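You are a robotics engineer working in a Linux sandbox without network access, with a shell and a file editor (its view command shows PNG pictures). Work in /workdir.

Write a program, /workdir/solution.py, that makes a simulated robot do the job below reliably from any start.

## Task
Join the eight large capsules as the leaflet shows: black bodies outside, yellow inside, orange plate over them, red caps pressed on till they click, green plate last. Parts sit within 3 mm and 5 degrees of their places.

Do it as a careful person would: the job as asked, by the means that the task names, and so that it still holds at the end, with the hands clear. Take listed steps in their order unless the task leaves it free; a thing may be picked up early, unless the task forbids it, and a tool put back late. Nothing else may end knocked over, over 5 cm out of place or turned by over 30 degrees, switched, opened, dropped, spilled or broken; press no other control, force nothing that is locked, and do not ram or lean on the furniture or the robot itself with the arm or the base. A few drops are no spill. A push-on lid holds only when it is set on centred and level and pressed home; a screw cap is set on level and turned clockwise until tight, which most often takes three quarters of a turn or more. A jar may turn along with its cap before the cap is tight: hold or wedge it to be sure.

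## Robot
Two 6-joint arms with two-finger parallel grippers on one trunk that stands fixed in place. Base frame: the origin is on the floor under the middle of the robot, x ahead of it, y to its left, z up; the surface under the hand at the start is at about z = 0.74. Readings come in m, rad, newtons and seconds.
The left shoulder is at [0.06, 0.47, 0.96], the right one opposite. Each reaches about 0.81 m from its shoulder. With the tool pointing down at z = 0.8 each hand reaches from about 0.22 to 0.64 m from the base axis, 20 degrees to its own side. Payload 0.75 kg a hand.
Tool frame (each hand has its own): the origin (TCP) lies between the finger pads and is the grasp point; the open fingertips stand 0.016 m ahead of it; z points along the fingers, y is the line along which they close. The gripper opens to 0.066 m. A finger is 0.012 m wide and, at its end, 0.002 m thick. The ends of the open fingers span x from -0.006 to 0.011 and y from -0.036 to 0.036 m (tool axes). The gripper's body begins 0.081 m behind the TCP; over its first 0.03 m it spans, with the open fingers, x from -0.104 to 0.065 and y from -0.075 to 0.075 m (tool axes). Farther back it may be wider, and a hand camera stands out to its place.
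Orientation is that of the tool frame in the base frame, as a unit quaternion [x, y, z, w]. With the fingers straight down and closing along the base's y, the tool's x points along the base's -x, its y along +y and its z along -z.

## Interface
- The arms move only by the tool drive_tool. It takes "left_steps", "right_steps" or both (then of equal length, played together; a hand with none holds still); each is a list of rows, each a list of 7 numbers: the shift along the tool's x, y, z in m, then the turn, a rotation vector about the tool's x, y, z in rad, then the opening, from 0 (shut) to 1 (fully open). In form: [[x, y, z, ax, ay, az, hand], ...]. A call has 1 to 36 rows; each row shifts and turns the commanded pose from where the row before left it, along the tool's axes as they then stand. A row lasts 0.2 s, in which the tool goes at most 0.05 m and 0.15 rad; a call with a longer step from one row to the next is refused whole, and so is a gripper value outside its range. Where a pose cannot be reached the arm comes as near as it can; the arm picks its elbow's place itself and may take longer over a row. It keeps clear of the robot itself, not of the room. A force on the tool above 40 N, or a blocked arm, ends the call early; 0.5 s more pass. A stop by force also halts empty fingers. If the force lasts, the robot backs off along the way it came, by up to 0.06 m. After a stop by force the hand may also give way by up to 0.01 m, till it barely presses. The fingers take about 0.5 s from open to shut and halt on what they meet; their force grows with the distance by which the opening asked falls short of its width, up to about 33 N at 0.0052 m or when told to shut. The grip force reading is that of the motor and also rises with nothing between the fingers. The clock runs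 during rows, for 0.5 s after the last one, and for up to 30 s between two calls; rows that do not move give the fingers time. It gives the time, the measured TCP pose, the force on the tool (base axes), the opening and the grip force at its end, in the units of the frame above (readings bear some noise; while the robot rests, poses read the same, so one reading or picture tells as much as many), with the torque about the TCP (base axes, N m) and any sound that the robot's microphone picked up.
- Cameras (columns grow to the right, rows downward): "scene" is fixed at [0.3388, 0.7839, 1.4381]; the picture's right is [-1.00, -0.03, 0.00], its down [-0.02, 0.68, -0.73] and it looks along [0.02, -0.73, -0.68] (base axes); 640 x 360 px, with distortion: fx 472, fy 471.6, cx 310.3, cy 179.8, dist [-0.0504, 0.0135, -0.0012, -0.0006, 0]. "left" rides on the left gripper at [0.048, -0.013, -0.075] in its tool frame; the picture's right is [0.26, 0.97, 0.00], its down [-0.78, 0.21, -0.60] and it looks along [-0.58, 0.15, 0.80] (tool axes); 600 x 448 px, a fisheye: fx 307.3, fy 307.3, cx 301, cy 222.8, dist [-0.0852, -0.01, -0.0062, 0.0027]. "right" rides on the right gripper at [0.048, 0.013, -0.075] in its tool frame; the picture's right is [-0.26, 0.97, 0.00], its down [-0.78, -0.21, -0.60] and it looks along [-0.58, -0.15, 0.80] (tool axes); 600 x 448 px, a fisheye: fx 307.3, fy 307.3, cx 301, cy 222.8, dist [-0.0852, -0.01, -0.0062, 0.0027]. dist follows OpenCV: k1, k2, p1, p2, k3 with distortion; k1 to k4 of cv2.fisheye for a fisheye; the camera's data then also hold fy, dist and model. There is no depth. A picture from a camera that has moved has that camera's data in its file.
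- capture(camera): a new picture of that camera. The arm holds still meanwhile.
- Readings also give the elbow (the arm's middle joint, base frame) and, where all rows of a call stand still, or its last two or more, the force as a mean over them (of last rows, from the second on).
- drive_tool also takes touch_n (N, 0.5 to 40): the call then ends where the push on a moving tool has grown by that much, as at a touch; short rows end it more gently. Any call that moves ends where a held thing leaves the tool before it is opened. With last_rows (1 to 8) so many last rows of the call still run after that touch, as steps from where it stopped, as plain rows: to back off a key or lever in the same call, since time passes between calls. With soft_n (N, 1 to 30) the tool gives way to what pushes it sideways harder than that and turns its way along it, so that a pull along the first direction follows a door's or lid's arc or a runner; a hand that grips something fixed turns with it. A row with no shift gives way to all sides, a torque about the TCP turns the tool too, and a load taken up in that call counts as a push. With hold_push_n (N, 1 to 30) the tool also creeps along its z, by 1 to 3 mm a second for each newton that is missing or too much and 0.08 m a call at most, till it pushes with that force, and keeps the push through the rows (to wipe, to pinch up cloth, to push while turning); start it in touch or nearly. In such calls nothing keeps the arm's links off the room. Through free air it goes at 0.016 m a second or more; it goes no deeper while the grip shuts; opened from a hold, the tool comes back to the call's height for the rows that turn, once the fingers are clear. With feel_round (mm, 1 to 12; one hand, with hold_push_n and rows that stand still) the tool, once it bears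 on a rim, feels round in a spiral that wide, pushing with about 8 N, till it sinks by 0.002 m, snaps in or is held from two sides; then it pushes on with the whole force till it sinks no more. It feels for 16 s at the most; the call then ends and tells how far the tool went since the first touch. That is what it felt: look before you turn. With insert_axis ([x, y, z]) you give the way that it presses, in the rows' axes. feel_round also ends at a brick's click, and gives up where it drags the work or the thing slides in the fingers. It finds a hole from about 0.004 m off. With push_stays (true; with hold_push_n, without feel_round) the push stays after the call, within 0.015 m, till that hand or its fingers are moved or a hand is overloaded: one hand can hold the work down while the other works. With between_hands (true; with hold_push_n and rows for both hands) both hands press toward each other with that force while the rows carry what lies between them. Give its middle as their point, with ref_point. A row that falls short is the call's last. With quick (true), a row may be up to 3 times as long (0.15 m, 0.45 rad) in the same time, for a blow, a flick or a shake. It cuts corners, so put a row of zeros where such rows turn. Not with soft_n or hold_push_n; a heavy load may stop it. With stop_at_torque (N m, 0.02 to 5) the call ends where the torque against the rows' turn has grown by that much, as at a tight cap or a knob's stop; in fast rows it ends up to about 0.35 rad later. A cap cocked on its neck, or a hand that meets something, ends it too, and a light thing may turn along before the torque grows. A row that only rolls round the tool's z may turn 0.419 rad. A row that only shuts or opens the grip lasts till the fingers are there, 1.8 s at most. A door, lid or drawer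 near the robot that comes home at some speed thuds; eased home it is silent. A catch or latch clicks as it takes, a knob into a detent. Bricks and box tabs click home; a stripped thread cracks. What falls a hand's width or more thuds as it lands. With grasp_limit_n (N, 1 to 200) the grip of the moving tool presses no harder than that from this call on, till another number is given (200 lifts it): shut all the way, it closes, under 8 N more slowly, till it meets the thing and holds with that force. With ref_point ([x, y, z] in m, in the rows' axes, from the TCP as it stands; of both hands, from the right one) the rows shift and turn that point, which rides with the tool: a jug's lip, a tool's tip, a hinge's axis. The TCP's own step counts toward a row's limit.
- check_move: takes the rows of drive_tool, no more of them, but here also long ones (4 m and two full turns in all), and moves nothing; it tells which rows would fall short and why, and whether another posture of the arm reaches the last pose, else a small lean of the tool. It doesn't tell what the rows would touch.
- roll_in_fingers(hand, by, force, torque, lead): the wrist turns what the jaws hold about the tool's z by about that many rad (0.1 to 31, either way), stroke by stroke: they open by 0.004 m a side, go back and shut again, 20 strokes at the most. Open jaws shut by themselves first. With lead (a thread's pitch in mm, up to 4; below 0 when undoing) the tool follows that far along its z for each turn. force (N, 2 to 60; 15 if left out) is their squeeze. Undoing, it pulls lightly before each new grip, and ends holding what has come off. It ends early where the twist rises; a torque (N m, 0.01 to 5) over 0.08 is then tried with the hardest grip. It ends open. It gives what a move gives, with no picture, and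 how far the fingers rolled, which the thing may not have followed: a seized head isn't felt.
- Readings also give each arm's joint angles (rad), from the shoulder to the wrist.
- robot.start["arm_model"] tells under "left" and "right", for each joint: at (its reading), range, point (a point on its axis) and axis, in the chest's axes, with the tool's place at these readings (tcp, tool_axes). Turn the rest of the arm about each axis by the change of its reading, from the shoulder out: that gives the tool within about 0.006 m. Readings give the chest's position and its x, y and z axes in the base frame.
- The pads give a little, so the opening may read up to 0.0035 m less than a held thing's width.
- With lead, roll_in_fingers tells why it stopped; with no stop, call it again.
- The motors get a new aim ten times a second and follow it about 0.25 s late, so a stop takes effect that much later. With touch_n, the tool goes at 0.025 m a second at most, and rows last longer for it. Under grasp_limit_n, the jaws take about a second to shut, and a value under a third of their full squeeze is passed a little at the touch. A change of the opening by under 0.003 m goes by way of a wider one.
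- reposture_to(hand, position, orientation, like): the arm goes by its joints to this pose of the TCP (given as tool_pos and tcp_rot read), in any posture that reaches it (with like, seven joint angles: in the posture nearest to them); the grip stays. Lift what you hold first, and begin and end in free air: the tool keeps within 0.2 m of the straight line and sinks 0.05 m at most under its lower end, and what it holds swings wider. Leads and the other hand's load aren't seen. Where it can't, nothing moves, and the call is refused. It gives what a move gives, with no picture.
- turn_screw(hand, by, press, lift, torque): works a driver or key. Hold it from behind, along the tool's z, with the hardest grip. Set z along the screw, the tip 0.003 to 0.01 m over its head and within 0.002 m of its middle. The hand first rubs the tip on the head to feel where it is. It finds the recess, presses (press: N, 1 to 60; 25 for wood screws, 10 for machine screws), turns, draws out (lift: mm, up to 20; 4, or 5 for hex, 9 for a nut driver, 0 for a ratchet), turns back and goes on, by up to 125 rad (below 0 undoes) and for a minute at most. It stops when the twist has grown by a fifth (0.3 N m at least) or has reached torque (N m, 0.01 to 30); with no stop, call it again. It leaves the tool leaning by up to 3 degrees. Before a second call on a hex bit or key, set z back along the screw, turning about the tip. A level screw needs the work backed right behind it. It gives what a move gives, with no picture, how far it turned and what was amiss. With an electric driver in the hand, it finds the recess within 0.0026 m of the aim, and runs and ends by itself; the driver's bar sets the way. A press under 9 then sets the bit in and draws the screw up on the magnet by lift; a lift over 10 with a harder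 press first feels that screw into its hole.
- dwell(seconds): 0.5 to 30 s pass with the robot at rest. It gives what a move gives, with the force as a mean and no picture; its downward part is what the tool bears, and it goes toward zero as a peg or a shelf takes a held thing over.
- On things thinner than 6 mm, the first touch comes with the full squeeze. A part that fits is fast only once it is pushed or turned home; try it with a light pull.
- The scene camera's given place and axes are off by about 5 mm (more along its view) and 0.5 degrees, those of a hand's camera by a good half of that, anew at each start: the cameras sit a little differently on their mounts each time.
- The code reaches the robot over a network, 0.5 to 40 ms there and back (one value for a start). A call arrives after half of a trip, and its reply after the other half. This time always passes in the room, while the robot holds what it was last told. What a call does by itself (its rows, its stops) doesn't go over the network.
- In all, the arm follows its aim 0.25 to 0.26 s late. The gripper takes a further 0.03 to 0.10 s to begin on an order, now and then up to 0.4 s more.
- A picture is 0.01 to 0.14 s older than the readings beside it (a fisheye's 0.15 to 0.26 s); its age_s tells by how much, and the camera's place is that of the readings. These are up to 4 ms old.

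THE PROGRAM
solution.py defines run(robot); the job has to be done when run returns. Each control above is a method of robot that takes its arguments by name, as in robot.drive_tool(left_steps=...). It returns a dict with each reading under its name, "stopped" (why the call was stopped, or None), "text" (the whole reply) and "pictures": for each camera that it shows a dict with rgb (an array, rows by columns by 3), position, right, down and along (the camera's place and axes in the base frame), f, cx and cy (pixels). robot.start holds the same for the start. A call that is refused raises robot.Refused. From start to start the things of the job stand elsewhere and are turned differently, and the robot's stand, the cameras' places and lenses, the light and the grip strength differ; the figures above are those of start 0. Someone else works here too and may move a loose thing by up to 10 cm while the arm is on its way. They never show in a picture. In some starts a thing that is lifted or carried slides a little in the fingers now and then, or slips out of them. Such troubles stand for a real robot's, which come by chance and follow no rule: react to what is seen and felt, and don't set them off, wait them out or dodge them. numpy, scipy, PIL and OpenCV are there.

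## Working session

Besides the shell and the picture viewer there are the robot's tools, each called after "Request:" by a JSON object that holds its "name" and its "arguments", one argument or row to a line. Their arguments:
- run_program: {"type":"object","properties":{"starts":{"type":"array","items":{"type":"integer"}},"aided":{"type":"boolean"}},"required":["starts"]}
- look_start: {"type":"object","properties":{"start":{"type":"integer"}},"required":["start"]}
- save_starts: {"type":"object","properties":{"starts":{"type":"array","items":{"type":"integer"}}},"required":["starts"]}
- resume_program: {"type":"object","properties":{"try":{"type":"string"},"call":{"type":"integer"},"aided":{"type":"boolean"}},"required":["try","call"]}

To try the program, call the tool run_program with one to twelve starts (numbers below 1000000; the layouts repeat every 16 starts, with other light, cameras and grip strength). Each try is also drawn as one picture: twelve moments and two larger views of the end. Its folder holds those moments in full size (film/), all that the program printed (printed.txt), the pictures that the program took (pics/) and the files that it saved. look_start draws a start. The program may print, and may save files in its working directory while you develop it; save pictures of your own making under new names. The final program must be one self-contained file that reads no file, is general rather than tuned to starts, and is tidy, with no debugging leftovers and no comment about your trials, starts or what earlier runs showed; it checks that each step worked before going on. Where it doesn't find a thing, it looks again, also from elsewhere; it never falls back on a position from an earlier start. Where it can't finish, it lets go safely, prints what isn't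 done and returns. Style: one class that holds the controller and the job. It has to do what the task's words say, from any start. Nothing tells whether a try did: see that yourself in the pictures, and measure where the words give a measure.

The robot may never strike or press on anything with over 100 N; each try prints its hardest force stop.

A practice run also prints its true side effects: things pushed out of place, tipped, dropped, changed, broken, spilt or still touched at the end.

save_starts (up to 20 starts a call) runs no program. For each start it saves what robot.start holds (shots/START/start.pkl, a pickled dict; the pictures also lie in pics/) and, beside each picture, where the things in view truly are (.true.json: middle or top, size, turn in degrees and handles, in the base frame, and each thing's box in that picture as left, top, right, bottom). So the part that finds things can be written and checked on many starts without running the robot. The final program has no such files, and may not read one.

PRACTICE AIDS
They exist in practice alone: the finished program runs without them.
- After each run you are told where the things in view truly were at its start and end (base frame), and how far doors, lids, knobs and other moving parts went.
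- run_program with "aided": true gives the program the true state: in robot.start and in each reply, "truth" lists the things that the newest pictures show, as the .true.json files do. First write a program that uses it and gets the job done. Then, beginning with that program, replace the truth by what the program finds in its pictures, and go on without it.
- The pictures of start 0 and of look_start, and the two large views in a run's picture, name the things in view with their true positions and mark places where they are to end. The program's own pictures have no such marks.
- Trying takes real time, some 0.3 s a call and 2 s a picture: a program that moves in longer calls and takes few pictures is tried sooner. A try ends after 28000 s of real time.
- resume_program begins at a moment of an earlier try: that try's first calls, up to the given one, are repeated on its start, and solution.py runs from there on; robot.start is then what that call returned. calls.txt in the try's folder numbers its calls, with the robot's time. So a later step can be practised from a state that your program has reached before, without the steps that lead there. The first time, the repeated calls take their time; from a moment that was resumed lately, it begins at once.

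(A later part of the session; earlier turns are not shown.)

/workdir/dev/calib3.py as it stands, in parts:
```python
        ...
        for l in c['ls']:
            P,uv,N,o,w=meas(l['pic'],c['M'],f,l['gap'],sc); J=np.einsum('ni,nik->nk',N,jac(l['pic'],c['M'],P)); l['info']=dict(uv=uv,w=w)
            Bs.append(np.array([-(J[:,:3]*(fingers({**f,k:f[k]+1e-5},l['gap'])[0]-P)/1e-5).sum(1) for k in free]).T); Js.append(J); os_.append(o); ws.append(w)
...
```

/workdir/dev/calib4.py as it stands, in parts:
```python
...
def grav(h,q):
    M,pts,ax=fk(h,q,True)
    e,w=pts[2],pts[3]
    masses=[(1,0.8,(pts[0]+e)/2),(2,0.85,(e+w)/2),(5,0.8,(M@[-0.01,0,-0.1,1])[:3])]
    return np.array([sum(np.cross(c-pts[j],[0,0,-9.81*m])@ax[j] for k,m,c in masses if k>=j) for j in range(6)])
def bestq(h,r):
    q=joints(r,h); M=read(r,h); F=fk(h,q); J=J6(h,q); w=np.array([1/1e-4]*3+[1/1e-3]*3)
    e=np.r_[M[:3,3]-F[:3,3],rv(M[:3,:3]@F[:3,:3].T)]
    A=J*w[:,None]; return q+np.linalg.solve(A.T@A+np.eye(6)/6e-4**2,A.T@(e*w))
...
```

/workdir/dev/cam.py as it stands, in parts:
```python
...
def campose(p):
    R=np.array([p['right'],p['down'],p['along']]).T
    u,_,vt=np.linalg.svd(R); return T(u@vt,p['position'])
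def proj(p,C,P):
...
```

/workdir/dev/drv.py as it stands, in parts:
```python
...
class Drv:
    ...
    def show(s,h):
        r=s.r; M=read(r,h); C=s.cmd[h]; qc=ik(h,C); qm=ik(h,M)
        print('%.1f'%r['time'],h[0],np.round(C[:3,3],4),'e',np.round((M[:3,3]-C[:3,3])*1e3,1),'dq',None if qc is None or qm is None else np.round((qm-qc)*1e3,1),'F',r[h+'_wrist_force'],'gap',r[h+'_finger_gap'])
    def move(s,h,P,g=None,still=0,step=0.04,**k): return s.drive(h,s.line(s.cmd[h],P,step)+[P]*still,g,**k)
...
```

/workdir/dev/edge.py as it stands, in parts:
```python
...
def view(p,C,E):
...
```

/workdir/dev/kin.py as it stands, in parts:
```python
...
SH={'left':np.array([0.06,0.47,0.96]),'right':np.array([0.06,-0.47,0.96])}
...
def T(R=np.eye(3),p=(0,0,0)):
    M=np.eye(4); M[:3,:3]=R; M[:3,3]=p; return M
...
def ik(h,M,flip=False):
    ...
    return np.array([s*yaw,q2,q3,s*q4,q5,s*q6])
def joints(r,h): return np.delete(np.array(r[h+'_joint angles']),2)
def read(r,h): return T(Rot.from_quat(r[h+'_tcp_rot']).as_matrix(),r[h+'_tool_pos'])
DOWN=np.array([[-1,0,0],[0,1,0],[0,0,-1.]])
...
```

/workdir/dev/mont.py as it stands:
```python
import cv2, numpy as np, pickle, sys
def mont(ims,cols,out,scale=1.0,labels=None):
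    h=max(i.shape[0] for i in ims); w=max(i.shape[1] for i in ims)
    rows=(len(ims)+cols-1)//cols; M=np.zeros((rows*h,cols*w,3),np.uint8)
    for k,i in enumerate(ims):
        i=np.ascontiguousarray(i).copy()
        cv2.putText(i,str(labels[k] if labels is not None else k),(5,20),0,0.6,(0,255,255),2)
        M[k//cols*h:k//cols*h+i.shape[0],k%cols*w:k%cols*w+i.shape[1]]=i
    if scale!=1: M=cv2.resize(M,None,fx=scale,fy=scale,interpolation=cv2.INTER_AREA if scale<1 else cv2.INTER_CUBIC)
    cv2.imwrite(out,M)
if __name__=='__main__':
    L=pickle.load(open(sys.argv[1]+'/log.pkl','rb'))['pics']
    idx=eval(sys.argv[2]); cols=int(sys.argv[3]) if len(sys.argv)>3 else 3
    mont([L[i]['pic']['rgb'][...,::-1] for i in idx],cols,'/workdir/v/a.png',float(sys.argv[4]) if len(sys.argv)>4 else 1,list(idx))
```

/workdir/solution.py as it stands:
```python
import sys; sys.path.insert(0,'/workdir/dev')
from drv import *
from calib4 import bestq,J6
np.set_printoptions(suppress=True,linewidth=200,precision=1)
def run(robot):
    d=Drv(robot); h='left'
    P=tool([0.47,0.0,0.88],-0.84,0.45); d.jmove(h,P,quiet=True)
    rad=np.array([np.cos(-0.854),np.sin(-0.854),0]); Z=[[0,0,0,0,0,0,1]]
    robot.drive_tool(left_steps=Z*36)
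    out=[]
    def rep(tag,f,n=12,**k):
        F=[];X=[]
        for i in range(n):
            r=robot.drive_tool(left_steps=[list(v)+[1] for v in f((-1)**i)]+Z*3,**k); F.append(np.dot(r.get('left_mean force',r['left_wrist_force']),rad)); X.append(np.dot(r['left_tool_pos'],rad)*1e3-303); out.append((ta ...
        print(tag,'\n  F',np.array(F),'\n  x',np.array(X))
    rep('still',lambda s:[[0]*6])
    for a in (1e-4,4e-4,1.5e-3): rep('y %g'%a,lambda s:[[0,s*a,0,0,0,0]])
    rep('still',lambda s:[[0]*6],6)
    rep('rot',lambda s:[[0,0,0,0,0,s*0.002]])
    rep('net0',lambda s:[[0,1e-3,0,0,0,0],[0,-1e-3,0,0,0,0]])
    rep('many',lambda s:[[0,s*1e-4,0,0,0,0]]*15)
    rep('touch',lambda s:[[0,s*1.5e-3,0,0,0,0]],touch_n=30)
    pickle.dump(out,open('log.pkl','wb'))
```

Request:
{"name": "run_program", "arguments": {
  "starts": [0],
  "aided": true
}}

```text
start 0: the program ran to its end; ended at 179 s after 104 calls; force stops 0; side effects: none; picture: runs/013_start0/film.png
truly, at the start (base frame, m): large charcoal capsule body middle [0.464, 0.371, 0.757], turned 73.0 degrees; large turmeric capsule body middle [0.247, 0.027, 0.757], turned -11.0 degrees; large turmeric capsule body middle [0.278, 0.096, 0.769], turned -41.0 degrees; large charcoal capsule body middle [0.501, 0.209, 0.769], turned -117.0 degrees; large charcoal capsule body middle [0.338, 0.333, 0.757], turned 119.0 degrees; large turmeric capsule body middle [0.258, 0.229, 0.757], turned 29.0 degrees; large turmeric capsule body middle [0.518, 0.335, 0.757], turned 127.0 degrees; large charcoal capsule body middle [0.548, 0.153, 0.769], turned -35.0 degrees; large middle plate middle [0.345, 0.01, 0.767], turned -90.0 degrees; large capping plate middle [0.56, -0.203, 0.77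], turned -90.0 degrees; large red cap middle [0.626, -0.261, 0.75], turned 163.0 degrees; large red cap middle [0.421, -0.246, 0.762], turned 117.0 degrees; large red cap middle [0.404, -0.192, 0.762], turned 146.0 degrees; large red cap middle [0.58, 0.057, 0.762], turned 12.0 degrees; large red cap middle [0.568, 0.016, 0.762], turned -108.0 degrees; large red cap middle [0.571, 0.092, 0.762], turned -118.0 degrees
truly, at the end (base frame, m): large charcoal capsule body middle [0.464, 0.371, 0.757], turned 73.0 degrees; large turmeric capsule body middle [0.247, 0.027, 0.757], turned -11.0 degrees; large turmeric capsule body middle [0.278, 0.096, 0.769], turned -41.0 degrees; large charcoal capsule body middle [0.501, 0.209, 0.769], turned -117.0 degrees; large charcoal capsule body middle [0.338, 0.333, 0.757], turned 119.0 degrees; large turmeric capsule body middle [0.258, 0.229, 0.757], turned 29.0 degrees; large turmeric capsule body middle [0.518, 0.335, 0.757], turned 127.0 degrees; large charcoal capsule body middle [0.548, 0.153, 0.769], turned -35.0 degrees; large middle plate middle [0.345, 0.01, 0.767], turned -90.0 degrees; large capping plate middle [0.56, -0.203, 0.77], turned -90.0 degrees; large red cap middle [0.626, -0.261, 0.75], turned 163.0 degrees; large red cap middle [0.421, -0.246, 0.762], turned 117.0 degrees; large red cap middle [0.404, -0.192, 0.762], turned 146.0 degrees; large red cap middle [0.58, 0.057, 0.762], turned 12.0 degrees; large red cap middle [0.568, 0.016, 0.762], turned -108.0 degrees; large red cap middle [0.571, 0.092, 0.762], turned -118.0 degrees
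still 
  F [-7.4 -7.2 -6.9 -6.3 -6.1 -5.6 -5.3 -5.  -5.1 -4.4 -4.3 -3.9] 
  x [3.5 3.7 3.8 3.8 3.9 3.9 4.  4.  4.  4.2 4.2 4.2]
y 0.0001 
  F [ -3.9  -4.7  -9.6  -7.3  -8.1  -7.4  -4.3  -3.9  -3.8 -10.5 -10.2  -7. ] 
  x [4.2 4.1 3.8 4.  4.1 4.3 4.4 4.4 4.5 4.6 4.8 4.8]
y 0.0004 
  F [ -2.5  -2.2  -1.9  -1.8   3.    3.   -2.6  -3.8 -11.9  -8.8  -3.1  -2.9] 
  x [5.  4.9 4.9 5.  5.2 5.1 5.1 4.7 5.3 5.4 5.5 5.6]
y 0.0015 
  F [-2.3  3.9  3.9  3.7  4.6 -0.9 -4.6 -3.8  0.3 -8.  -3.8 -2.7] 
  x [5.7 6.1 6.  5.8 5.7 5.9 5.7 5.7 5.8 5.  5.4 5.5]
still 
  F [-2.  -2.  -1.7 -1.6 -1.4 -1.4] 
  x [5.5 5.5 5.5 5.6 5.6 5.6]
rot 
  F [-1.5 -1.4 -1.2 -1.3 -1.  -6.7  5.2 -6.5  2.   3.4  5.9 -0.1] 
  x [5.6 5.6 5.7 5.7 5.7 5.4 6.9 5.9 5.9 6.1 6.3 6. ]
net0 
  F [ 8.2  2.3 -2.6 -0.7  5.5  0.9  6.6 -1.7  2.9  2.9 -1.7 -2.2] 
  x [5.1 5.  4.7 4.7 4.7 4.7 5.  4.9 4.9 4.8 4.6 4.4]
many 
  F [ 2.5  0.3  0.1 -5.4  2.6 -2.6 -0.3 -0.5  3.1 -4.3 -3.8  6.8] 
  x [5.3 4.9 5.3 5.  5.5 5.2 5.2 5.7 5.4 5.1 5.1 5.3]
touch 
  F [ 3.2  2.  -2.6 -2.6 -3.2 -2.4 -6.2 -2.2 -2.3 -3.   3.   2.2] 
  x [5.2 5.2 5.2 5.2 5.2 5.3 5.3 5.5 5.4 5.4 5.4 5.4]
```

```bash
cd /workdir/dev
cat > fr4.py <<'EOF'
from calib4 import *
np.set_printoptions(precision=1)
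for d in sorted(glob.glob('../runs/005_start*'))[:7]:
    L=pickle.load(open(d+'/log.pkl','rb'))['log']
    for h in SH:
        E=[];G=[];DQ=[];prev=None
        for hh,C,r in L:
            if hh!=h: continue
            q=bestq(h,r); qc=ik(h,C)
            if prev is not None: E.append(qc-q); G.append(grav(h,q)); DQ.append(q-prev)
            prev=q
        E,G,DQ=map(np.array,(E,G,DQ)); out=[]
        for j in range(6):
            m=np.abs(DQ[:,j])>0.02; s=np.sign(DQ[m,j]); B=np.c_[s,1+0*s]; y=np.linalg.lstsq(B,E[m,j],rcond=None)[0]*1e3
            out.append('%4.1f%+5.1f(%.1f)'%(*y,(E[m,j]*1e3-B@y).std()))
        print(d[-8:],h[0],' | '.join(out),G.mean(0)[1:5])
        globals().setdefault('ALL',[]).append((E,G,DQ,h))
E,G,DQ=[np.vstack([a[i] for a in ALL]) for i in range(3)]
for j in range(6):
    m=np.abs(DQ[:,j])>0.02; s=np.sign(DQ[m,j]); B=np.c_[s,s*np.abs(G[m,j]),G[m,j],1+0*s]; y=np.linalg.solve(B.T@B+np.diag([0,.01,.01,0]),B.T@E[m,j])*1e3; print(j+1,y,(E[m,j]*1e3-B@y).std().round(1),G[:,j].min().round(2),G[:,j].max().round(2))
EOF
python3 fr4.py
```

```text
5_start1 l -1.9 +1.5(2.4) | 13.5-17.5(9.5) |  5.7 +9.3(14.4) |  2.0-11.2(4.9) |  2.2 -5.4(6.5) |  4.2 -0.3(4.8) [ 8.3  3.4 -0.2 -0.2]
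5_start1 r -0.2 +4.3(6.5) | 17.6-10.1(9.1) | 13.1 +4.2(18.0) |  0.0-17.9(13.7) |  5.1 -0.4(7.4) |  7.3 +5.9(16.2) [ 7.4  3.5 -0.1  0.2]
_start11 l -2.3 -0.2(5.3) |  6.9-17.1(8.2) | -6.3+22.2(14.6) |  4.8 -7.7(8.1) |  3.4 -8.8(9.7) | -2.7 -1.1(8.4) [ 8.4  3.4 -0.2 -0.1]
_start11 r -0.8 +2.2(6.9) | 10.5 -7.9(6.6) |  8.3 -0.2(9.0) |  2.7-10.5(6.3) |  2.7 -1.4(6.5) |  3.6 +5.9(8.0) [ 7.4  3.1  0.1 -0.2]
_start12 l  2.3 -0.2(3.6) |  9.3-12.4(6.1) |  1.0+13.1(13.7) | -0.6 -4.4(8.0) |  3.0 -6.0(8.4) |  3.1 +3.6(5.8) [ 7.9  3.3  0.  -0.1]
_start12 r -1.1 +3.0(7.2) | 12.9-12.2(4.0) |  6.1 +4.3(8.7) |  3.5-13.7(6.2) |  2.6 -2.7(3.2) |  4.3 +4.0(9.9) [ 8.5  3.5 -0.3 -0.1]
_start13 l  1.0 +1.5(4.6) | 13.6 -8.4(3.4) |  7.0 +1.4(6.9) |  1.3-10.6(11.3) |  3.6 -1.5(4.4) |  6.9 +5.3(9.8) [ 7.   3.4 -0.1  0.1]
_start13 r  0.6 -1.1(4.2) | 11.7 -9.9(5.2) |  7.6 +3.7(7.3) |  2.1 -4.9(4.2) |  3.8 -0.9(4.0) |  2.2 +3.8(4.5) [ 7.8  3.3  0.1 -0.2]
_start14 l  0.4 +0.6(5.3) | 14.6 -7.0(5.1) |  7.5 -0.2(6.3) | -0.6 -9.1(10.2) |  3.5 -2.8(2.3) |  5.5 +3.9(10.6) [6.7 3.5 0.1 0.2]
_start14 r  0.4 +2.2(3.4) | 12.9 -7.9(3.7) |  6.8 -2.3(6.9) |  4.9-11.9(8.9) |  2.2 -1.3(2.9) |  5.1 +3.3(7.8) [ 7.   3.4 -0.1  0.1]
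5_start3 l -1.8 +0.0(3.4) |  6.1-10.9(12.1) |  0.2+14.3(27.1) | -0.1 -7.7(6.6) |  6.8 -7.9(13.4) |  6.7 +5.1(5.7) [ 8.2  3.4  0.2 -0.1]
5_start3 r -0.3 +0.5(3.8) | 12.6 -9.7(4.8) |  6.8 +4.6(8.9) | -1.0 -2.2(8.8) |  3.2 -3.4(5.9) |  7.3 -0.0(5.6) [ 8.3  3.4  0.1 -0.1]
5_start5 l  2.7 -2.3(4.2) | 10.6 -5.0(3.3) |  9.9 -3.6(3.5) | -1.7 -6.3(10.7) |  2.1 +0.4(4.0) |  7.8 +3.9(11.6) [ 5.9  3.3 -0.   0.1]
5_start5 r -1.2 +4.3(3.4) | 13.4 -9.2(6.7) |  5.0 +2.6(10.7) |  3.6-21.6(9.9) |  3.7 -1.2(7.7) |  5.2 +8.5(11.2) [ 7.8  3.6 -0.1  0.1]
1 [-0.2  0.   0.   1.3] 5.3 0.0 0.0
2 [18.5 -0.6 -2.5  9.2] 6.3 1.81 9.83
3 [25.2 -5.7  3.  -5.5] 14.3 2.03 3.97
4 [ 1.4  0.9  7.5 -9.4] 10.5 -0.35 0.34
5 [ 4.2 -2.5 -1.9 -2.9] 7.2 -0.36 0.4
6 [  4.8 -21.4  46.4   3.4] 9.6 -0.0 0.0
```

```bash
mkdir -p /workdir/src; cd /workdir/src; cat > a_geometry.py <<'EOF'
"""Joins eight capsules in the plate fixture, as the leaflet shows.

All places are in the fixture's frame: its origin is on the floor under the middle of the base plate, x points
away from the robot and y along the plate. The arms' readings are some degrees off, so each hand camera keeps
measuring its own pose from the fixture's edges, and a filter learns each arm's errors from that.
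"""
from types import SimpleNamespace

import cv2
import numpy as np
from scipy.spatial.transform import Rotation

# ---------------------------------------------------------------------------------------------- geometry

UP = np.array([0.0, 0.0, 1.0])


def spin(axis, angle):
    """Rotation matrices about a coordinate axis."""
    turn = np.zeros(np.shape(angle) + (3, 3))
    i, j = (axis + 1) % 3, (axis + 2) % 3
    turn[..., axis, axis] = 1
    turn[..., i, i] = turn[..., j, j] = np.cos(angle)
    turn[..., j, i] = np.sin(angle)
    turn[..., i, j] = -np.sin(angle)
    return turn


def pose(place=(0, 0, 0), turn=np.eye(3)):
    place = np.asarray(place, float)
    out = np.zeros(np.broadcast_shapes(place.shape[:-1], turn.shape[:-2]) + (4, 4))
    out[..., :3, :3], out[..., :3, 3], out[..., 3, 3] = turn, place, 1
    return out


def inverse(frame):
    back = frame[..., :3, :3].swapaxes(-1, -2)
    return pose(-(back @ frame[..., :3, 3:])[..., 0], back)


def apply(frame, points):
    """Points given in a frame, in that frame's parent."""
    points = np.asarray(points, float)
    shift = frame[..., :3, 3] if points.ndim == 1 else frame[..., None, :3, 3]
    return (frame[..., :3, :3] @ points.T).swapaxes(-1, -min(points.ndim, 2)) + shift


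def turn_of(vector):
    return Rotation.from_rotvec(vector).as_matrix()


def vector_of(turn):
    return Rotation.from_matrix(turn).as_rotvec()


def twist(step, pivot=(0, 0, 0)):
    """The motion that turns by step[3:] about the pivot and shifts by step[:3]."""
    turn = turn_of(step[3:])
    return pose(step[:3] + pivot - turn @ pivot, turn)


def difference(start, end):
    """Shift and turn from one pose to another, in their parent's axes."""
    return np.r_[end[:3, 3] - start[:3, 3], vector_of(end[:3, :3] @ start[:3, :3].T)]


def shifted(frame, shift):
    return pose(frame[..., :3, 3] + shift, frame[..., :3, :3])


def unit(vector):
    return vector / (np.linalg.norm(vector, axis=-1, keepdims=True) + 1e-12)


def hand_turn(heading, pitch):
    """Fingers down, closing level; a positive pitch tips them toward the heading and brings the camera low."""
    return spin(2, heading) @ spin(1, np.pi - pitch)


# ---------------------------------------------------------------------------------------------- the arms

UPPER_ARM = np.array([0.05955, 0.0, 0.3])
FOREARM, WRIST_TO_TCP = 0.3, 0.1997
JOINT_LOW = np.array([-2.6, -1.7, 0.48, -2.2, 0.25, -2.88])
JOINT_HIGH = np.array([2.6, 1.13, 2.95, 2.2, 2.1, 2.88])
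FRICTION = np.array([4.5, 13.0, 9.0, 4.5, 5.5, 5.5]) * 1e-3      # how far each joint trails its aim, rad
STIFFNESS = np.array([40.0, 115.0, 100.0, 12.0, 12.0, 11.0])     # N m per rad
FULL_GAP = 0.066


def chain(shoulder, joints):
    """The tool's pose, a point on each joint's axis, and the axes."""
    turns = [spin(2, joints[0])]
    for axis, angle in ((1, joints[1]), (1, joints[2] - np.pi / 2), (0, joints[3]), (1, joints[4]), (0, joints[5])):
        turns.append(turns[-1] @ spin(axis, angle))
    elbow = shoulder + turns[1] @ UPPER_ARM
    wrist = elbow + turns[2][:, 0] * FOREARM
    tool = pose(wrist + turns[5][:, 0] * WRIST_TO_TCP, turns[5] @ spin(1, np.pi / 2))
    axes = [turn[:, axis] for turn, axis in zip(turns, (2, 1, 1, 0, 1, 0))]
    return tool, np.array([shoulder, shoulder, elbow, wrist, wrist, wrist]), np.array(axes)


def jacobian(shoulder, joints):
    tool, points, axes = chain(shoulder, joints)
    return np.c_[np.cross(axes, tool[:3, 3] - points), axes].T


def solve_joints(shoulder, tool):
    """Elbow-up joint angles for tool poses; NaN beyond the arm's length."""
    wrist = tool[..., :3, 3] - tool[..., :3, 2] * WRIST_TO_TCP - shoulder
    span, upper = np.linalg.norm(wrist, axis=-1), np.linalg.norm(UPPER_ARM)
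    crank = np.arctan2(UPPER_ARM[0], UPPER_ARM[2])
    with np.errstate(invalid="ignore"):
        at_shoulder = np.arccos((upper ** 2 + span ** 2 - FOREARM ** 2) / (2 * upper * span))
        at_elbow = np.arccos((upper ** 2 + FOREARM ** 2 - span ** 2) / (2 * upper * FOREARM))
    waist = np.arctan2(wrist[..., 1], wrist[..., 0])
    lift = np.arccos(wrist[..., 2] / span) - at_shoulder - crank
    bend = np.pi - at_elbow + crank
    forearm = spin(2, waist) @ spin(1, lift + bend - np.pi / 2)
    rest = forearm.swapaxes(-1, -2) @ tool[..., :3, :3] @ spin(1, -np.pi / 2)
    return np.stack([waist, lift, bend, np.arctan2(rest[..., 1, 0], -rest[..., 2, 0]),
                     np.arccos(np.clip(rest[..., 0, 0], -1, 1)), np.arctan2(rest[..., 0, 1], rest[..., 0, 2])], -1)


def joint_room(joints):
    """How far the joints are from the nearest limit, in rad; negative when out of reach."""
    return np.nan_to_num(np.minimum(joints - JOINT_LOW, JOINT_HIGH - joints).min(-1), nan=-1.0)


def weight_torques(shoulder, joints):
    """Rough torques of the arm's own weight, which bend it beyond its readings."""
    tool, points, axes = chain(shoulder, joints)
    centres = [(points[0] + points[2]) / 2, (points[2] + points[3]) / 2, apply(tool, [-0.01, 0, -0.1])]
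    return np.array([sum(np.cross(centre - points[j], -8 * UP) @ axes[j] for centre in centres[first:])
                     for j, first in enumerate((0, 0, 1, 2, 2, 2))])


EOF
cat > b_vision.py <<'EOF'
# ---------------------------------------------------------------------------------------------- pictures

# An edge's kind says how (light, warmth, greenness) change from its outside to its inside, scaled to about 1.
WOOD, WALL, GREEN, TINT, SHADE, ORANGE = range(6)
SIGNATURES = np.array([[0, 2, 0], [1.7, 0, 0], [0, 0, 2.5], [0, 2.9, 0], [3.3, 0, 0], [0, 1, 0]], np.float32)
EITHER_WAY = np.array([False, False, False, True, True, False])


def prepare(raw):
    """A picture with its lens, its colour features and the mask of what the fingers leave free."""
    turn = Rotation.from_matrix(np.array([raw["right"], raw["down"], raw["along"]]).T).as_matrix()
    colour = cv2.GaussianBlur(raw["rgb"].astype(np.float32), (0, 0), 0.8)
    red, green, blue = np.moveaxis(np.log(colour + 15), -1, 0)
    features = np.dstack([np.log(colour.mean(2) + 15), red - blue, green - (red + blue) / 2])
    free = np.ones(colour.shape[:2], np.uint8)
    fisheye = raw.get("model") == "fisheye"
    if fisheye:
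        dark = ((colour.max(2) < 85) & (np.abs(features[..., 2]) < 0.15)).astype(np.uint8)
        labels = cv2.connectedComponents(cv2.morphologyEx(dark, cv2.MORPH_OPEN, np.ones((3, 3))))[1]
        from_border = np.isin(labels, np.r_[labels[-1], labels[:, 0], labels[:, -1]]) & (labels > 0)
        free = 1 - cv2.dilate(from_border.astype(np.uint8), np.ones((7, 7)))
    free[:3] = free[-3:] = free[:, :3] = free[:, -3:] = 0
    return SimpleNamespace(colour=colour, features=features, free=free > 0, fisheye=fisheye,
                           focal=np.array([raw["f"], raw.get("fy", raw["f"])]),
                           centre=np.array([raw["cx"], raw["cy"]]), lens=np.array(raw["dist"]),
                           camera=pose(raw["position"], turn))


def project(picture, points):
    """Pixels of points given in the camera's frame."""
    k, side = picture.lens, points[..., :2]
    if picture.fisheye:
        radius = np.linalg.norm(side, axis=-1) + 1e-12
        angle = np.minimum(np.arctan2(radius, points[..., 2]), 1.45)
        flat = side * (angle * np.polyval(np.r_[k[::-1], 1], angle ** 2) / radius)[..., None]
    else:
        flat = side / np.maximum(points[..., 2:], 1e-3)
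        square = (flat ** 2).sum(-1, keepdims=True)
        skew = k[[3, 2]]
        flat = flat * (np.polyval([k[4], k[1], k[0], 1], square) + 2 * (flat @ skew)[..., None]) + skew * square
    return picture.centre + picture.focal * flat


def pixels_of(picture, points):
    return project(picture, apply(inverse(picture.camera), points))


def on_level(picture, pixels, height):
    """Where the pixels' rays meet a level plane."""
    flat = ((np.reshape(pixels, (-1, 1, 2)) - picture.centre) / picture.focal).astype(float)
    undo = cv2.fisheye.undistortPoints if picture.fisheye else cv2.undistortPoints
    flat = undo(flat, np.eye(3), picture.lens)[:, 0]
    rays = np.c_[flat, np.ones(len(flat))] @ picture.camera[:3, :3].T
    return picture.camera[:3, 3] + rays * (height - picture.camera[2, 3]) / np.minimum(rays[:, 2:], -1e-3)


def sample(image, pixels):
    pixels = np.atleast_3d(pixels[None] if pixels.ndim == 2 else pixels).astype(np.float32)
    return cv2.remap(image, pixels[..., 0], pixels[..., 1], cv2.INTER_LINEAR, borderMode=cv2.BORDER_REPLICATE)


def lookup(image, pixels):
    rows, columns = image.shape[:2]
    return image[np.clip(np.rint(pixels[..., 1]), 0, rows - 1).astype(int),
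                 np.clip(np.rint(pixels[..., 0]), 0, columns - 1).astype(int)]


def pixel_slopes(picture, view, points, pivot):
    """How the points' pixels move with a twist of their object about the pivot."""
    seen = apply(view, points)
    by_shift = np.stack([project(picture, seen + 1e-5 * axis) for axis in view[:3, :3].T], -1)
    by_shift = (by_shift - project(picture, seen)[..., None]) / 1e-5
    return np.concatenate([by_shift, np.cross((points - pivot)[:, None], by_shift)], -1)


def edge_normals(picture, view, points, along, outward):
    """Pixels of edge points and the edges' outward normals in the picture."""
    pixels = project(picture, apply(view, points))
    run = project(picture, apply(view, points + 1e-4 * along)) - pixels
    out = project(picture, apply(view, points + 1e-4 * outward)) - pixels
    normals = unit(run[:, ::-1] * [1, -1])
    return pixels, normals * np.sign((normals * out).sum(1))[:, None]


def rim_outline(edges):
    """The outline of level rims; rows of edges are point, outward direction and kind."""
    def outline(picture, view):
        points, outward = edges[:, :3], edges[:, 3:6]
        pixels, normals = edge_normals(picture, view, points, np.cross(UP, outward), outward)
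        facing = (unit(inverse(view)[:3, 3] - points) * outward).sum(1)
        keep = (unit(apply(view, points))[:, 2] > 0.45) & (np.abs(facing - 0.14) > 0.06) & lookup(picture.free, pixels)
        kinds = np.where(facing > 0.14, WALL, edges[:, 6]).astype(int)[keep]

        def contrast(lines):
            values = (sample(picture.features, lines) * SIGNATURES[kinds][:, None]).sum(2)
            drop = values[:, :-4] - values[:, 4:]
            return np.where(EITHER_WAY[kinds][:, None], np.abs(drop), drop) * lookup(picture.free, lines[:, 2:-2])
        return SimpleNamespace(points=points[keep], pixels=pixels[keep], normals=normals[keep], kinds=kinds,
                               contrast=contrast)
    return outline


def trace(picture, edges, reach):
    """Offsets and strengths of the fitting edges along each normal."""
    steps = np.arange(-reach - 2, reach + 3)
    lines = edges.pixels[:, None] + steps[:, None] * edges.normals[:, None]
    contrast, colour = edges.contrast(lines), sample(picture.colour, lines)
    slope = np.linalg.norm(colour[:, 2:] - colour[:, :-2], axis=2)
    before, here, after = slope[:, :-2], slope[:, 1:-1], slope[:, 2:]
    offsets = steps[2:-2] + 0.5 * (before - after) / np.minimum(before - 2 * here + after, -1e-6)
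    peaks = (here >= before) & (here > after) & (contrast > 0.25)
    return np.where(peaks, offsets, 0), np.where(peaks, np.minimum(contrast, 1), 0)


def fit(picture, view, outline, spread, pivot=np.zeros(3), guess=None, blurs=(3, 2, 1.2, 0.8, 0.6, 0.6), noise=2.0):
    """Moves an object by twist(spread @ z) till its outline lies on the picture's edges; z is a unit normal a priori.

    view is the object's pose in the camera's frame. Gives the step, z, its information and how much was matched.
    """
    z = np.zeros(spread.shape[1]) if guess is None else guess.copy()
    prior = np.eye(len(z))
    information, weights = prior, np.zeros(1)
    for blur in blurs:
        motion = twist(spread @ z, pivot)
        edges = outline(picture, view @ motion)
        if len(edges.points) < 6:
            weights = np.zeros(1)
            break
        slopes = pixel_slopes(picture, view, apply(motion, edges.points), apply(motion, pivot))
        slopes = np.einsum("ni,nik->nk", edges.normals, slopes) @ spread
        offsets, strengths = trace(picture, edges, int(2.5 * blur + 2))
        change, rows = np.zeros(len(z)), np.arange(len(offsets))
        for _ in range(3):
            support = strengths / (1 + ((offsets - (slopes @ change)[:, None]) / blur) ** 2) ** 2
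            best = support.argmax(1)
            weights = support[rows, best]
            weighted = slopes.T * weights / noise ** 2
            information = weighted @ slopes + prior
            change = np.linalg.solve(information, weighted @ offsets[rows, best] - z)
        z += change
    return SimpleNamespace(step=spread @ z, z=z, information=information, score=weights.sum(), share=weights.mean())


def search(picture, view, outline, spread, pivot=np.zeros(3), tries=4000):
    """Like fit, for level rims that may lie far from where they are expected."""
    edges, random = outline(picture, view), np.random.default_rng(0)
    chosen = random.permutation(len(edges.points))[:400]
    slopes = (pixel_slopes(picture, view, edges.points[chosen], pivot) @ spread).astype(np.float32)
    if len(chosen) < 12 or np.linalg.norm(slopes, axis=(1, 2)).mean() < 3:
        return fit(picture, view, outline, spread, pivot)
    small = cv2.resize(picture.features, None, fx=0.5, fy=0.5, interpolation=cv2.INTER_AREA)
    across, down = cv2.Sobel(small, -1, 1, 0) / 4, cv2.Sobel(small, -1, 0, 1) / 4
    bins = np.rint(np.arctan2(*edges.normals[chosen].T[::-1]) * 6 / np.pi).astype(int) % 12
    keys, which = np.unique(edges.kinds[chosen] * 12 + bins, return_inverse=True)
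    maps = []
    for kind, angle in zip(keys // 12, keys % 12 * np.pi / 6):
        x, y = across @ SIGNATURES[kind], down @ SIGNATURES[kind]
        drop, skew = -x * np.cos(angle) - y * np.sin(angle), np.abs(y * np.cos(angle) - x * np.sin(angle))
        drop = np.clip((np.abs(drop) if EITHER_WAY[kind] else drop) - skew, 0, 0.7) * picture.free[::2, ::2]
        maps.append(cv2.GaussianBlur(cv2.dilate(drop.astype(np.float32), np.ones((2, 2))), (0, 0), 1))
    maps, pixels = np.array(maps), edges.pixels[chosen, :, None].astype(np.float32)

    def ranked(guesses):
        at = ((pixels + slopes @ guesses.T.astype(np.float32)) / 2 + 0.5).astype(int)
        hits = maps[which[:, None], at[:, 1].clip(0, maps.shape[1] - 1), at[:, 0].clip(0, maps.shape[2] - 1)]
        return guesses[np.argsort(0.3 * (guesses ** 2).sum(1) - hits.sum(0))]

    guesses = ranked(random.normal(size=(tries, spread.shape[1])))
    for scatter in (0.3, 0.15, 0.08):
        near = np.repeat(guesses[:30], 40, 0)
        guesses = ranked(np.vstack([guesses[:30], near + scatter * random.normal(size=near.shape)]))
    distinct = [np.zeros(spread.shape[1])]
    for guess in guesses[:200]:
        if len(distinct) < 5 and all(np.abs(slopes @ (guess - other)).mean() > 3 for other in distinct):
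            distinct.append(guess)
    return max((fit(picture, view, outline, spread, pivot, guess) for guess in distinct),
               key=lambda found: found.score - 0.3 * found.z @ found.z)


def finger_outline(gap):
    """The straight edges of both fingertips that a hand camera sees against the table."""
    tip, outer, heel = np.array([[8.48, 0, 15.12], [8.48, 2.36, 15.12], [-1.21, 0, 15.14]]) * 1e-3
    back, under = np.array([[14.64, 15.09, -15], [-21.1, 5.49, -40]]) * 1e-3
    rows = [np.r_[start + (end - start) * t, end - start]
            for start, end, count in ((outer, back, 14), (tip, heel, 7), (heel, under, 16))
            for t in np.linspace(0.12, 0.88, count)]
    rows = np.c_[rows, np.array(rows)[:, :3] - [0, 0.005, -0.005]] + np.eye(9)[1] * gap / 2
    points, along, outward = np.hsplit(np.vstack([rows, rows * np.tile([1, -1, 1], 3)]), 3)

    def outline(picture, view):
        def contrast(lines):
            light = sample(picture.features, lines)[..., 0]
            return (light[:, 4:] - light[:, :-4]) * 2 * (light[:, :-4] < 4.85)
        pixels, normals = edge_normals(picture, view, points, unit(along), unit(outward))
        return SimpleNamespace(points=points, pixels=pixels, normals=normals, contrast=contrast)
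    return outline


EOF
cat > c_kit.py <<'EOF'
# ---------------------------------------------------------------------------------------------- the kit

TABLE, BOARD, RACK_TOP, PEG_TOP, STEEL_TOP, BASE_TOP, PIN_TOP = 0.74, 0.752, 0.766, 0.759, 0.764, 0.778, 0.814
BOARD_MIDDLE, BOARD_HALF = np.array([-0.035, 0.0]), np.array([0.1593, 0.3145])
PLATE_HALF, STEEL_HALF, RACK_HALF = np.array([0.029, 0.098]), np.array([0.045, 0.11]), np.array([0.015, 0.0762])
HOLES = np.array([(x, y) for x in (0.014, -0.014) for y in (-0.054, -0.018, 0.018, 0.054)])
PINS = np.array([(0, -0.084), (0, 0.084)])
RACKS = np.array([(-0.02, 0.22), (-0.11, 0.22)])
RACK_HOLES = np.array([(x, y + step) for x, y in RACKS for step in (-0.06, -0.02, 0.02, 0.06)])
PEGS = RACK_HOLES * [1, -1]
ORANGE_REST = np.array([-0.125, 0.0, 0.767])


def ring_edges(centres, height, radius, kind, hole=True, count=12):
    angles = (np.arange(count) + 0.5) * 2 * np.pi / count
    spokes = np.c_[np.cos(angles), np.sin(angles), 0 * angles]
    return np.vstack([np.c_[spokes * radius + [x, y, height], -spokes if hole else spokes, np.full(count, kind)]
                      for x, y in centres])


def box_edges(centre, height, half, kind, step=0.008):
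    rows = []
    for axis in (0, 1):
        across, along, length = np.eye(3)[axis], np.eye(3)[1 - axis], half[1 - axis] - 0.004
        for side in (-1, 1):
            rows += [np.r_[np.r_[centre, height] + side * half[axis] * across + t * along, side * across, kind]
                     for t in np.linspace(-length, length, int(2 * length / step) + 2)]
    return np.array(rows)


def plate_edges(height, kind, hole, pin_hole):
    return np.vstack([box_edges((0, 0), height, PLATE_HALF, kind), ring_edges(HOLES, height, hole, kind),
                      ring_edges(PINS, height, pin_hole, kind, count=8)])


FIXED_EDGES = np.vstack([box_edges(BOARD_MIDDLE, BOARD, BOARD_HALF, TINT, 0.012),
                         *(box_edges(rack, RACK_TOP, RACK_HALF, WOOD) for rack in RACKS),
                         ring_edges(RACK_HOLES, RACK_TOP, 0.0074, WALL), ring_edges(PEGS, PEG_TOP, 0.0061, WOOD, False),
                         box_edges((0, 0), STEEL_TOP, STEEL_HALF, SHADE)])
BASE_EDGES = np.vstack([box_edges((0, 0), BASE_TOP, PLATE_HALF, GREEN), ring_edges(HOLES, BASE_TOP, 0.0076, GREEN, count=16)])

EOF
cd /workdir/dev; python3 -c "
import pickle,numpy as np
for i in range(16):
    s=pickle.load(open(f'/workdir/shots/{i}/start.pkl','rb')); m=s['arm_model']['left']
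    if i==0: print({k:(np.round(v,3).tolist() if k!='x' else 0) for k,v in m.items()}); print([k for k in s]); print({k:v for k,v in s['pictures']['scene'].items() if k!='rgb'})
    print(i,s['chest position'],m['point'][1],s['arm_model']['right']['point'][1],end=' | ')
"
```

```text
Traceback (most recent call last):
  File "<string>", line 5, in <module>
    if i==0: print({k:(np.round(v,3).tolist() if k!='x' else 0) for k,v in m.items()}); print([k for k in s]); print({k:v for k,v in s['pictures']['scene'].items() if k!='rgb'})
                       ~~~~~~~~^^^^^
numpy._core._exceptions._UFuncOutputCastingError: Cannot cast ufunc 'multiply' output from dtype('float64') to dtype('bool') with casting rule 'same_kind'
```

```bash
cd /workdir/dev; python3 -c "
import pickle,numpy as np
S=set()
for i in range(16):
    s=pickle.load(open(f'/workdir/shots/{i}/start.pkl','rb')); m=s['arm_model']['left']
    if i==0: print(m); print({k:v for k,v in s['pictures']['scene'].items() if k!='rgb'})
    S.add(str((np.round(s['chest position'],3)+0,np.round(m['point'][1],3),np.round(s['arm_model']['right']['point'][1],3))))
print(S)
"
```

```text
{'at': [0.4845, 0.21921, 0.0, 1.4577, 0.00122, 1.48475, 0.47927], 'range': [[-3.05433, 3.05433], [-1.81514, 1.22173], [0.0, 0.0], [0.03491, 3.10669], [-3.05433, 3.05433], [-1.8326, 2.19911], [-3.05433, 3.05433]], 'point': [[0.06, 0.47, -0.048], [0.06, 0.47, 0.0], [0.06, 0.47, 0.0], [0.1692, 0.4125, 0.2799], [0.3451, 0.3199, 0.2587], [0.4331, 0.2736, 0.2481], [0.4312, 0.2745, 0.1434]], 'axis': [[0.0, 0.0, -1.0], [0.4658, 0.8849, 0.0], [0.0, 0.0, 0.0], [0.4658, 0.8849, 0.0], [-0.8799, 0.4631, 0.1059], [0.4657, 0.885, -0.0012], [0.0183, -0.0083, 0.9998]], 'slides': [False, False, False, False, False, False, False], 'tcp': [0.4296, 0.2753, 0.0484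], 'tool_axes': [[-0.9998, 0.0042, 0.0175], [0.0043, 1.0, 0.0082], [-0.0175, 0.0083, -0.9998]]}
{'position': array([0.3388, 0.7839, 1.4381]), 'right': array([-0.9995, -0.0308,  0.    ]), 'down': array([-0.0211,  0.6841, -0.7291]), 'along': array([ 0.0225, -0.7287, -0.6845]), 'f': 472.0, 'cx': 310.3, 'cy': 179.8, 'fy': 471.6, 'dist': array([-0.0504,  0.0135, -0.0012, -0.0006,  0.    ]), 'model': 'radial', 'age_s': 0.11}
{'(array([0.  , 0.  , 0.96]), array([0.06, 0.47, 0.  ]), array([ 0.06, -0.47,  0.  ]))'}
```

```bash
cd /workdir/src; python3 - <<'EOF'
s=open('a_geometry.py').read()
i=s.index('def weight_torques'); open('a_geometry.py','w').write(s[:i])
EOF
cat > f_robot.py <<'EOF'
# ---------------------------------------------------------------------------------------------- the job

# Spreads of an arm's errors: joint offsets, place of its foot, tool offset, and a part that varies with posture.
ERROR_SPREAD = np.r_[0.015, 0.015, 0.02, 0.04, 0.04, 0.04, 0.01, 0.01, 0.003,
                     [0.001] * 3, [0.004] * 3, [0.0009] * 3, [0.002] * 3]
LOCAL = slice(15, 21)


class Setback(Exception):
    """A step did not work; it is tried anew after another look."""


class CapsuleJob:
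    def __init__(self, robot):
        self.robot = robot
        self.reply = robot.start
        self.base = pose()
        self.arms = [self.new_arm(side) for side in ("left", "right")]
        self.landmarks = np.vstack([FIXED_EDGES, BASE_EDGES])

    # ------------------------------------------------------------------------------------------ where an arm is

    def new_arm(self, side):
        model, mirror = self.reply["arm_model"][side], self.reply["arm_model"][side]["axis"][0][2]
        arm = SimpleNamespace(side=side, shoulder=np.add(self.reply["chest position"], model["point"][1]),
                              signs=np.array([mirror, 1, 1, mirror, 1, mirror]), opening=1.0, held=None,
                              errors=np.zeros(len(ERROR_SPREAD)), doubt=np.diag(ERROR_SPREAD ** 2),
                              sag=np.array([0, -0.01, 0, 0, 0, 0]))
        arm.joints = self.read_joints(arm)
        arm.aim = chain(arm.shoulder, arm.joints)[0]
        arm.mount = inverse(arm.aim) @ prepare(self.reply["pictures"][side]).camera
        arm.mount_doubt = np.diag([0.003] * 3 + [0.005] * 3) ** 2
        return arm

    def read_joints(self, arm):
        """The joint readings, refined by the finer reading of the tool's place."""
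        joints = np.delete(self.reply[arm.side + "_joint angles"], 2) * arm.signs
        slopes = jacobian(arm.shoulder, joints)[:3]
        miss = self.reply[arm.side + "_tool_pos"] - chain(arm.shoulder, joints)[0][:3, 3]
        return joints + slopes.T @ np.linalg.solve(slopes @ slopes.T + 0.02 * np.eye(3), miss)

    def tool(self, arm, joints=None, errors=None):
        """Where the tool truly is at these joint readings."""
        joints, errors = arm.joints if joints is None else joints, arm.errors if errors is None else errors
        tool = self.base @ chain(arm.shoulder, joints + errors[:6])[0] @ twist(errors[9:15])
        return pose(tool[:3, 3] + errors[6:9] + errors[15:18], turn_of(errors[18:]) @ tool[:3, :3])

    def joints_for(self, arm, tool):
        """The joint readings at which the tool is truly at these poses."""
        errors = arm.errors
        tool = pose(tool[..., :3, 3] - errors[6:9] - errors[15:18], turn_of(-errors[18:]) @ tool[..., :3, :3])
        return solve_joints(arm.shoulder, inverse(self.base) @ tool @ inverse(twist(errors[9:15]))) - errors[:6]

    def note_joints(self, arm):
        """Takes over the newest readings; what was learnt about the old posture fades."""
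        joints = self.read_joints(arm)
        keep = np.ones(len(ERROR_SPREAD))
        keep[LOCAL] = np.exp(-np.linalg.norm(joints - arm.joints) / 0.8)
        arm.joints, arm.errors = joints, arm.errors * keep
        arm.doubt = arm.doubt * np.outer(keep, keep) + np.diag((1 - keep ** 2) * ERROR_SPREAD ** 2)

    def take_picture(self, camera):
        return prepare(self.robot.capture(camera=camera)["pictures"][camera])

    def look(self, arm, least=12):
        """A picture of the hand's camera, whose true pose is measured on the fixture's edges."""
        picture = self.take_picture(arm.side)
        camera = self.tool(arm) @ arm.mount
        slopes = np.array([difference(camera, self.tool(arm, errors=arm.errors + step) @ arm.mount) / 1e-5
                           for step in 1e-5 * np.eye(len(arm.errors))]).T
        spread = np.linalg.cholesky(slopes @ arm.doubt @ slopes.T)
        found = search(picture, inverse(camera), rim_outline(self.landmarks), spread, camera[:3, 3])
        picture.placed = found.score >= least and found.share > 0.2
        picture.found = found
        if picture.placed:
            measured = inverse(twist(found.step, camera[:3, 3])) @ camera
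            gain = arm.doubt @ np.linalg.solve(spread, slopes).T
            for _ in range(3):
                miss = difference(self.tool(arm) @ arm.mount, measured)
                arm.errors = arm.errors + gain @ np.linalg.solve(spread, miss)
            arm.doubt = arm.doubt - gain @ (np.eye(6) - np.linalg.inv(found.information)) @ gain.T
        picture.camera = self.tool(arm) @ arm.mount
        return picture

    def measure_mount(self, arm, picture):
        """Measures where the camera sits from the fingers in its picture."""
        spread, pivot = np.linalg.cholesky(arm.mount_doubt), arm.mount[:3, 3]
        found = fit(picture, inverse(arm.mount), finger_outline(arm.opening * FULL_GAP), spread, pivot,
                    blurs=(10, 7, 5, 3, 2, 1.2, 0.8, 0.6))
        if found.share > 0.5:
            arm.mount = inverse(twist(found.step, pivot)) @ arm.mount
            arm.mount_doubt = spread @ np.linalg.inv(found.information) @ spread.T
        return found.share

    def find_fixture(self):
        """Finds the fixture with the scene camera: each long orange or green patch is tried as one of its plates."""
        picture = self.take_picture("scene")
        warmth, greenness = picture.features[..., 1], picture.features[..., 2]
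        outline = rim_outline(np.vstack([self.landmarks, plate_edges(0.003, ORANGE, 0.00785, 0.00445) + np.r_[ORANGE_REST, 0, 0, 0, 0]]))
        spread = np.diag([0.012, 0.012, 0.006, 0.008, 0.008, 0.06])
        best = None
        for mask, place in ((warmth > np.median(warmth) + 0.6, ORANGE_REST), (greenness > 0.2, BASE_TOP * UP)):
            for pixels in patches(mask, 100):
                middle, heading, half = long_box(on_level(picture, pixels, place[2]))
                if 0.06 < half[1] < 0.14 and 0.015 < half[0] < 0.06:
                    guess = pose(np.r_[middle, 0], spin(2, heading)) @ pose(-place * [1, 1, 0])
                    found = search(picture, inverse(picture.camera) @ guess, outline, spread, STEEL_TOP * UP)
                    if best is None or found.score > best[0].score:
                        best = found, guess @ twist(found.step, STEEL_TOP * UP)
        if best is None or best[0].share < 0.3:
            raise Setback("the fixture is not seen")
        middle = on_level(picture, pixels_of(picture, apply(best[1], STEEL_TOP * UP)), STEEL_TOP)[0]
        self.base = inverse(pose(middle * [1, 1, 0], spin(2, np.arctan2(best[1][1, 0], best[1][0, 0]))))
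        picture.camera = inverse(best[1]) @ picture.camera
        picture.found = best[0]
        return picture

EOF
cat >> b_vision.py <<'EOF'
def patches(mask, least):
    """The pixels of each connected patch of a mask."""
    count, labels, stats, _ = cv2.connectedComponentsWithStats(mask.astype(np.uint8))
    return [np.argwhere(labels == k)[:, ::-1] for k in range(1, count) if stats[k, cv2.CC_STAT_AREA] >= least]


def long_box(points):
    """Middle, heading of the short side and half sizes of the smallest level box round the points."""
    middle, size, angle = cv2.minAreaRect((points[:, :2] * 1e3).astype(np.float32))
    heading = np.radians(angle) + (np.pi / 2 if size[0] > size[1] else 0)
    return np.array(middle) / 1e3, (heading + np.pi / 2) % np.pi - np.pi / 2, np.sort(size) / 2e3


EOF
cat > /workdir/dev/build.py <<'EOF'
import glob
def build(out='/workdir/dev/sol.py'):
    open(out,'w').write(''.join(open(f).read() for f in sorted(glob.glob('/workdir/src/*.py'))))
build()
EOF
cat > /workdir/dev/off.py <<'EOF'
import build, pickle, glob, time, sys
from sol import *
from mont import mont
np.set_printoptions(suppress=True,linewidth=200,precision=1)
class Fake:
    def __init__(s,n): s.start=pickle.load(open(f'/workdir/shots/{n%16}/start.pkl','rb'))
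    def capture(s,camera): return dict(pictures={camera:s.cur['pic']})
def load(d):
    n=int(d.split('start')[-1]); D=pickle.load(open(d+'/log.pkl','rb')); rb=Fake(n); job=CapsuleJob(rb)
    def at(l):
        rb.cur=l; job.reply=l['r']
        for a in job.arms: job.note_joints(a)
    return D,job,at
def replay(d,verbose=False):
    D,job,at=load(d); L=D['pics']; at(L[0]); sp=job.find_fixture(); out=[]
    if verbose: print(d[-8:],'O err',(inverse(job.base)[:3,3]-D['O'])*1e3,'yaw',round(job.base[1,0]*57.3,1),int(sp.found.score),round(sp.found.share,2))
    for arm in job.arms:
        ls=[l for l in L if l['cam']==arm.side]; sh=[]
        for l,g in zip(ls,(1,.5,.22)):
            arm.opening=round(l['r'][arm.side+'_finger_gap']/0.066/0.02)*0.02; sh.append(job.measure_mount(arm,prepare(l['pic'])))
        inn=[];sc=[]
        for l in ls[4::-1]+ls[5:]:
            at(l); p=job.look(arm); inn.append(p.found.step); sc.append(int(p.found.score)*(1 if p.placed else -1)); p.l=l; p.arm=arm; p.O=D['O']; p.tool=job.tool(arm); out.append(p)
        inn=np.array(inn)
        if verbose: print('  ',arm.side[0],np.array(sh)*100,'mount',arm.mount[:3,3]*1e3,'dq',np.degrees(arm.errors[:6]),'sh',arm.errors[6:9]*1e3,'tool',arm.errors[9:15]*1e3,'\n      inn',np.linalg.norm(inn[:,:3],axis=1)*1e3,sc)
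    return out,sp
if __name__=='__main__':
    t=time.time()
    for d in sorted(glob.glob('/workdir/runs/005_start*')): replay(d,True)
    print(time.time()-t)
EOF
cd /workdir/dev; python3 off.py
```

```text
5_start1 O err [-9.7  1.1 -0. ] yaw 0.6 423 0.52
   l [88.1 88.  47.7] mount [ 49.4 -11.5 -76.7] dq [-0.  -0.3  0.5 -1.8 -0.2 -0.3] sh [-3.8  6.8 -0. ] tool [ 0.3  0.3  0.2  3.2  0.5 -0. ] 
      inn [8.3 0.9 0.6 0.2 0.4 0.7 0.5] [226, 151, 196, 105, 162, 194, 108]
   r [85.8 90.  39.7] mount [ 45.7  11.6 -73.5] dq [-1.4 -0.2  0.2  2.5  1.1  0.4] sh [-10.4   3.5   0.3] tool [-0.3 -0.1  0.1 -1.1  1.1  0.1] 
      inn [7.3 1.7 1.9 0.5 0.6 0.6 1.  0.4 0.3] [339, 213, 280, 125, 200, 179, 43, 44, 60]
_start11 O err [-2.4 -2.6 -0. ] yaw -0.1 451 0.53
   l [90.6 76.1 43.7] mount [ 48.5 -10.9 -74.2] dq [ 0.8 -0.2  0.5 -2.5 -0.5 -1. ] sh [-1.6 -0.3  0.9] tool [ 0.2 -0.1  0.   1.9  1.3 -0.2] 
      inn [6.4 0.7 1.  0.2 0.4 0.3 0.3] [255, 125, 190, 123, 127, 84, 142]
   r [89.4 86.2 43.7] mount [ 50.1  14.6 -75.4] dq [ 0.2  0.1 -0.4 -0.3 -1.6  0.6] sh [-9.4 -3.4 -1.6] tool [-0.2 -0.1  0.1  2.  -0.2  0.1] 
      inn [8.3 0.3 0.3 0.6 0.8 0.4 0.4 0.2 0.3 0.1 0.7] [283, 179, 82, 94, 70, 57, 58, 125, 139, -10, 18]
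_start12 O err [-3.5 -1.  -0. ] yaw -0.0 344 0.44
   l [92.9 83.3 43.3] mount [ 46.7 -14.  -71.1] dq [-0.   0.3 -0.2  0.2 -2.6  1.3] sh [-13.1  -1.3   0.3] tool [-0.3  0.2  0.   2.3 -3.   0.2] 
      inn [10.8  1.4  0.8  0.4  0.5  0.7  0.1  0.5  0.5  0.8] [250, 203, 207, 110, 92, 132, 141, 182, 98, 167]
   r [90.7 92.3 43.7] mount [ 50.6  15.1 -68.5] dq [-0.1  0.1 -0.   0.4 -0.2 -1. ] sh [-4.1 -1.9  0.1] tool [-0.1  0.1 -0.1 -0.1 -2.5 -0.2] 
      inn [4.2 0.5 0.5 0.3 0.3 0.4 0.3] [216, 154, 86, 169, 100, 140, 86]Traceback (most recent call last):
  File "/workdir/dev/off.py", line 29, in <module>
    for d in sorted(glob.glob('/workdir/runs/005_start*')): replay(d,True)
                                                            ~~~~~~^^^^^^^^
  File "/workdir/dev/off.py", line 15, in replay
    D,job,at=load(d); L=D['pics']; at(L[0]); sp=job.find_fixture(); out=[]
                                                ~~~~~~~~~~~~~~~~^^
  File "/workdir/dev/sol.py", line 492, in find_fixture
    raise Setback("the fixture is not seen")
sol.Setback: the fixture is not seen
```

```bash
cd /workdir/dev
cat > t1.py <<'EOF'
from off import *
ims=[]
for n in (13,1,3,14):
    D,job,at=load('/workdir/runs/005_start%d'%n); p=prepare(D['pics'][0]['pic']); w,g=p.features[...,1],p.features[...,2]
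    im=D['pics'][0]['pic']['rgb'][...,::-1].copy(); m=im//2; m[w>np.median(w)+0.6]=(0,128,255); m[g>0.2]=(0,255,0); ims+=[im,m]
mont(ims,2,'../v/a.png',0.8)
EOF
python3 t1.py
```

```text
(no output)
```

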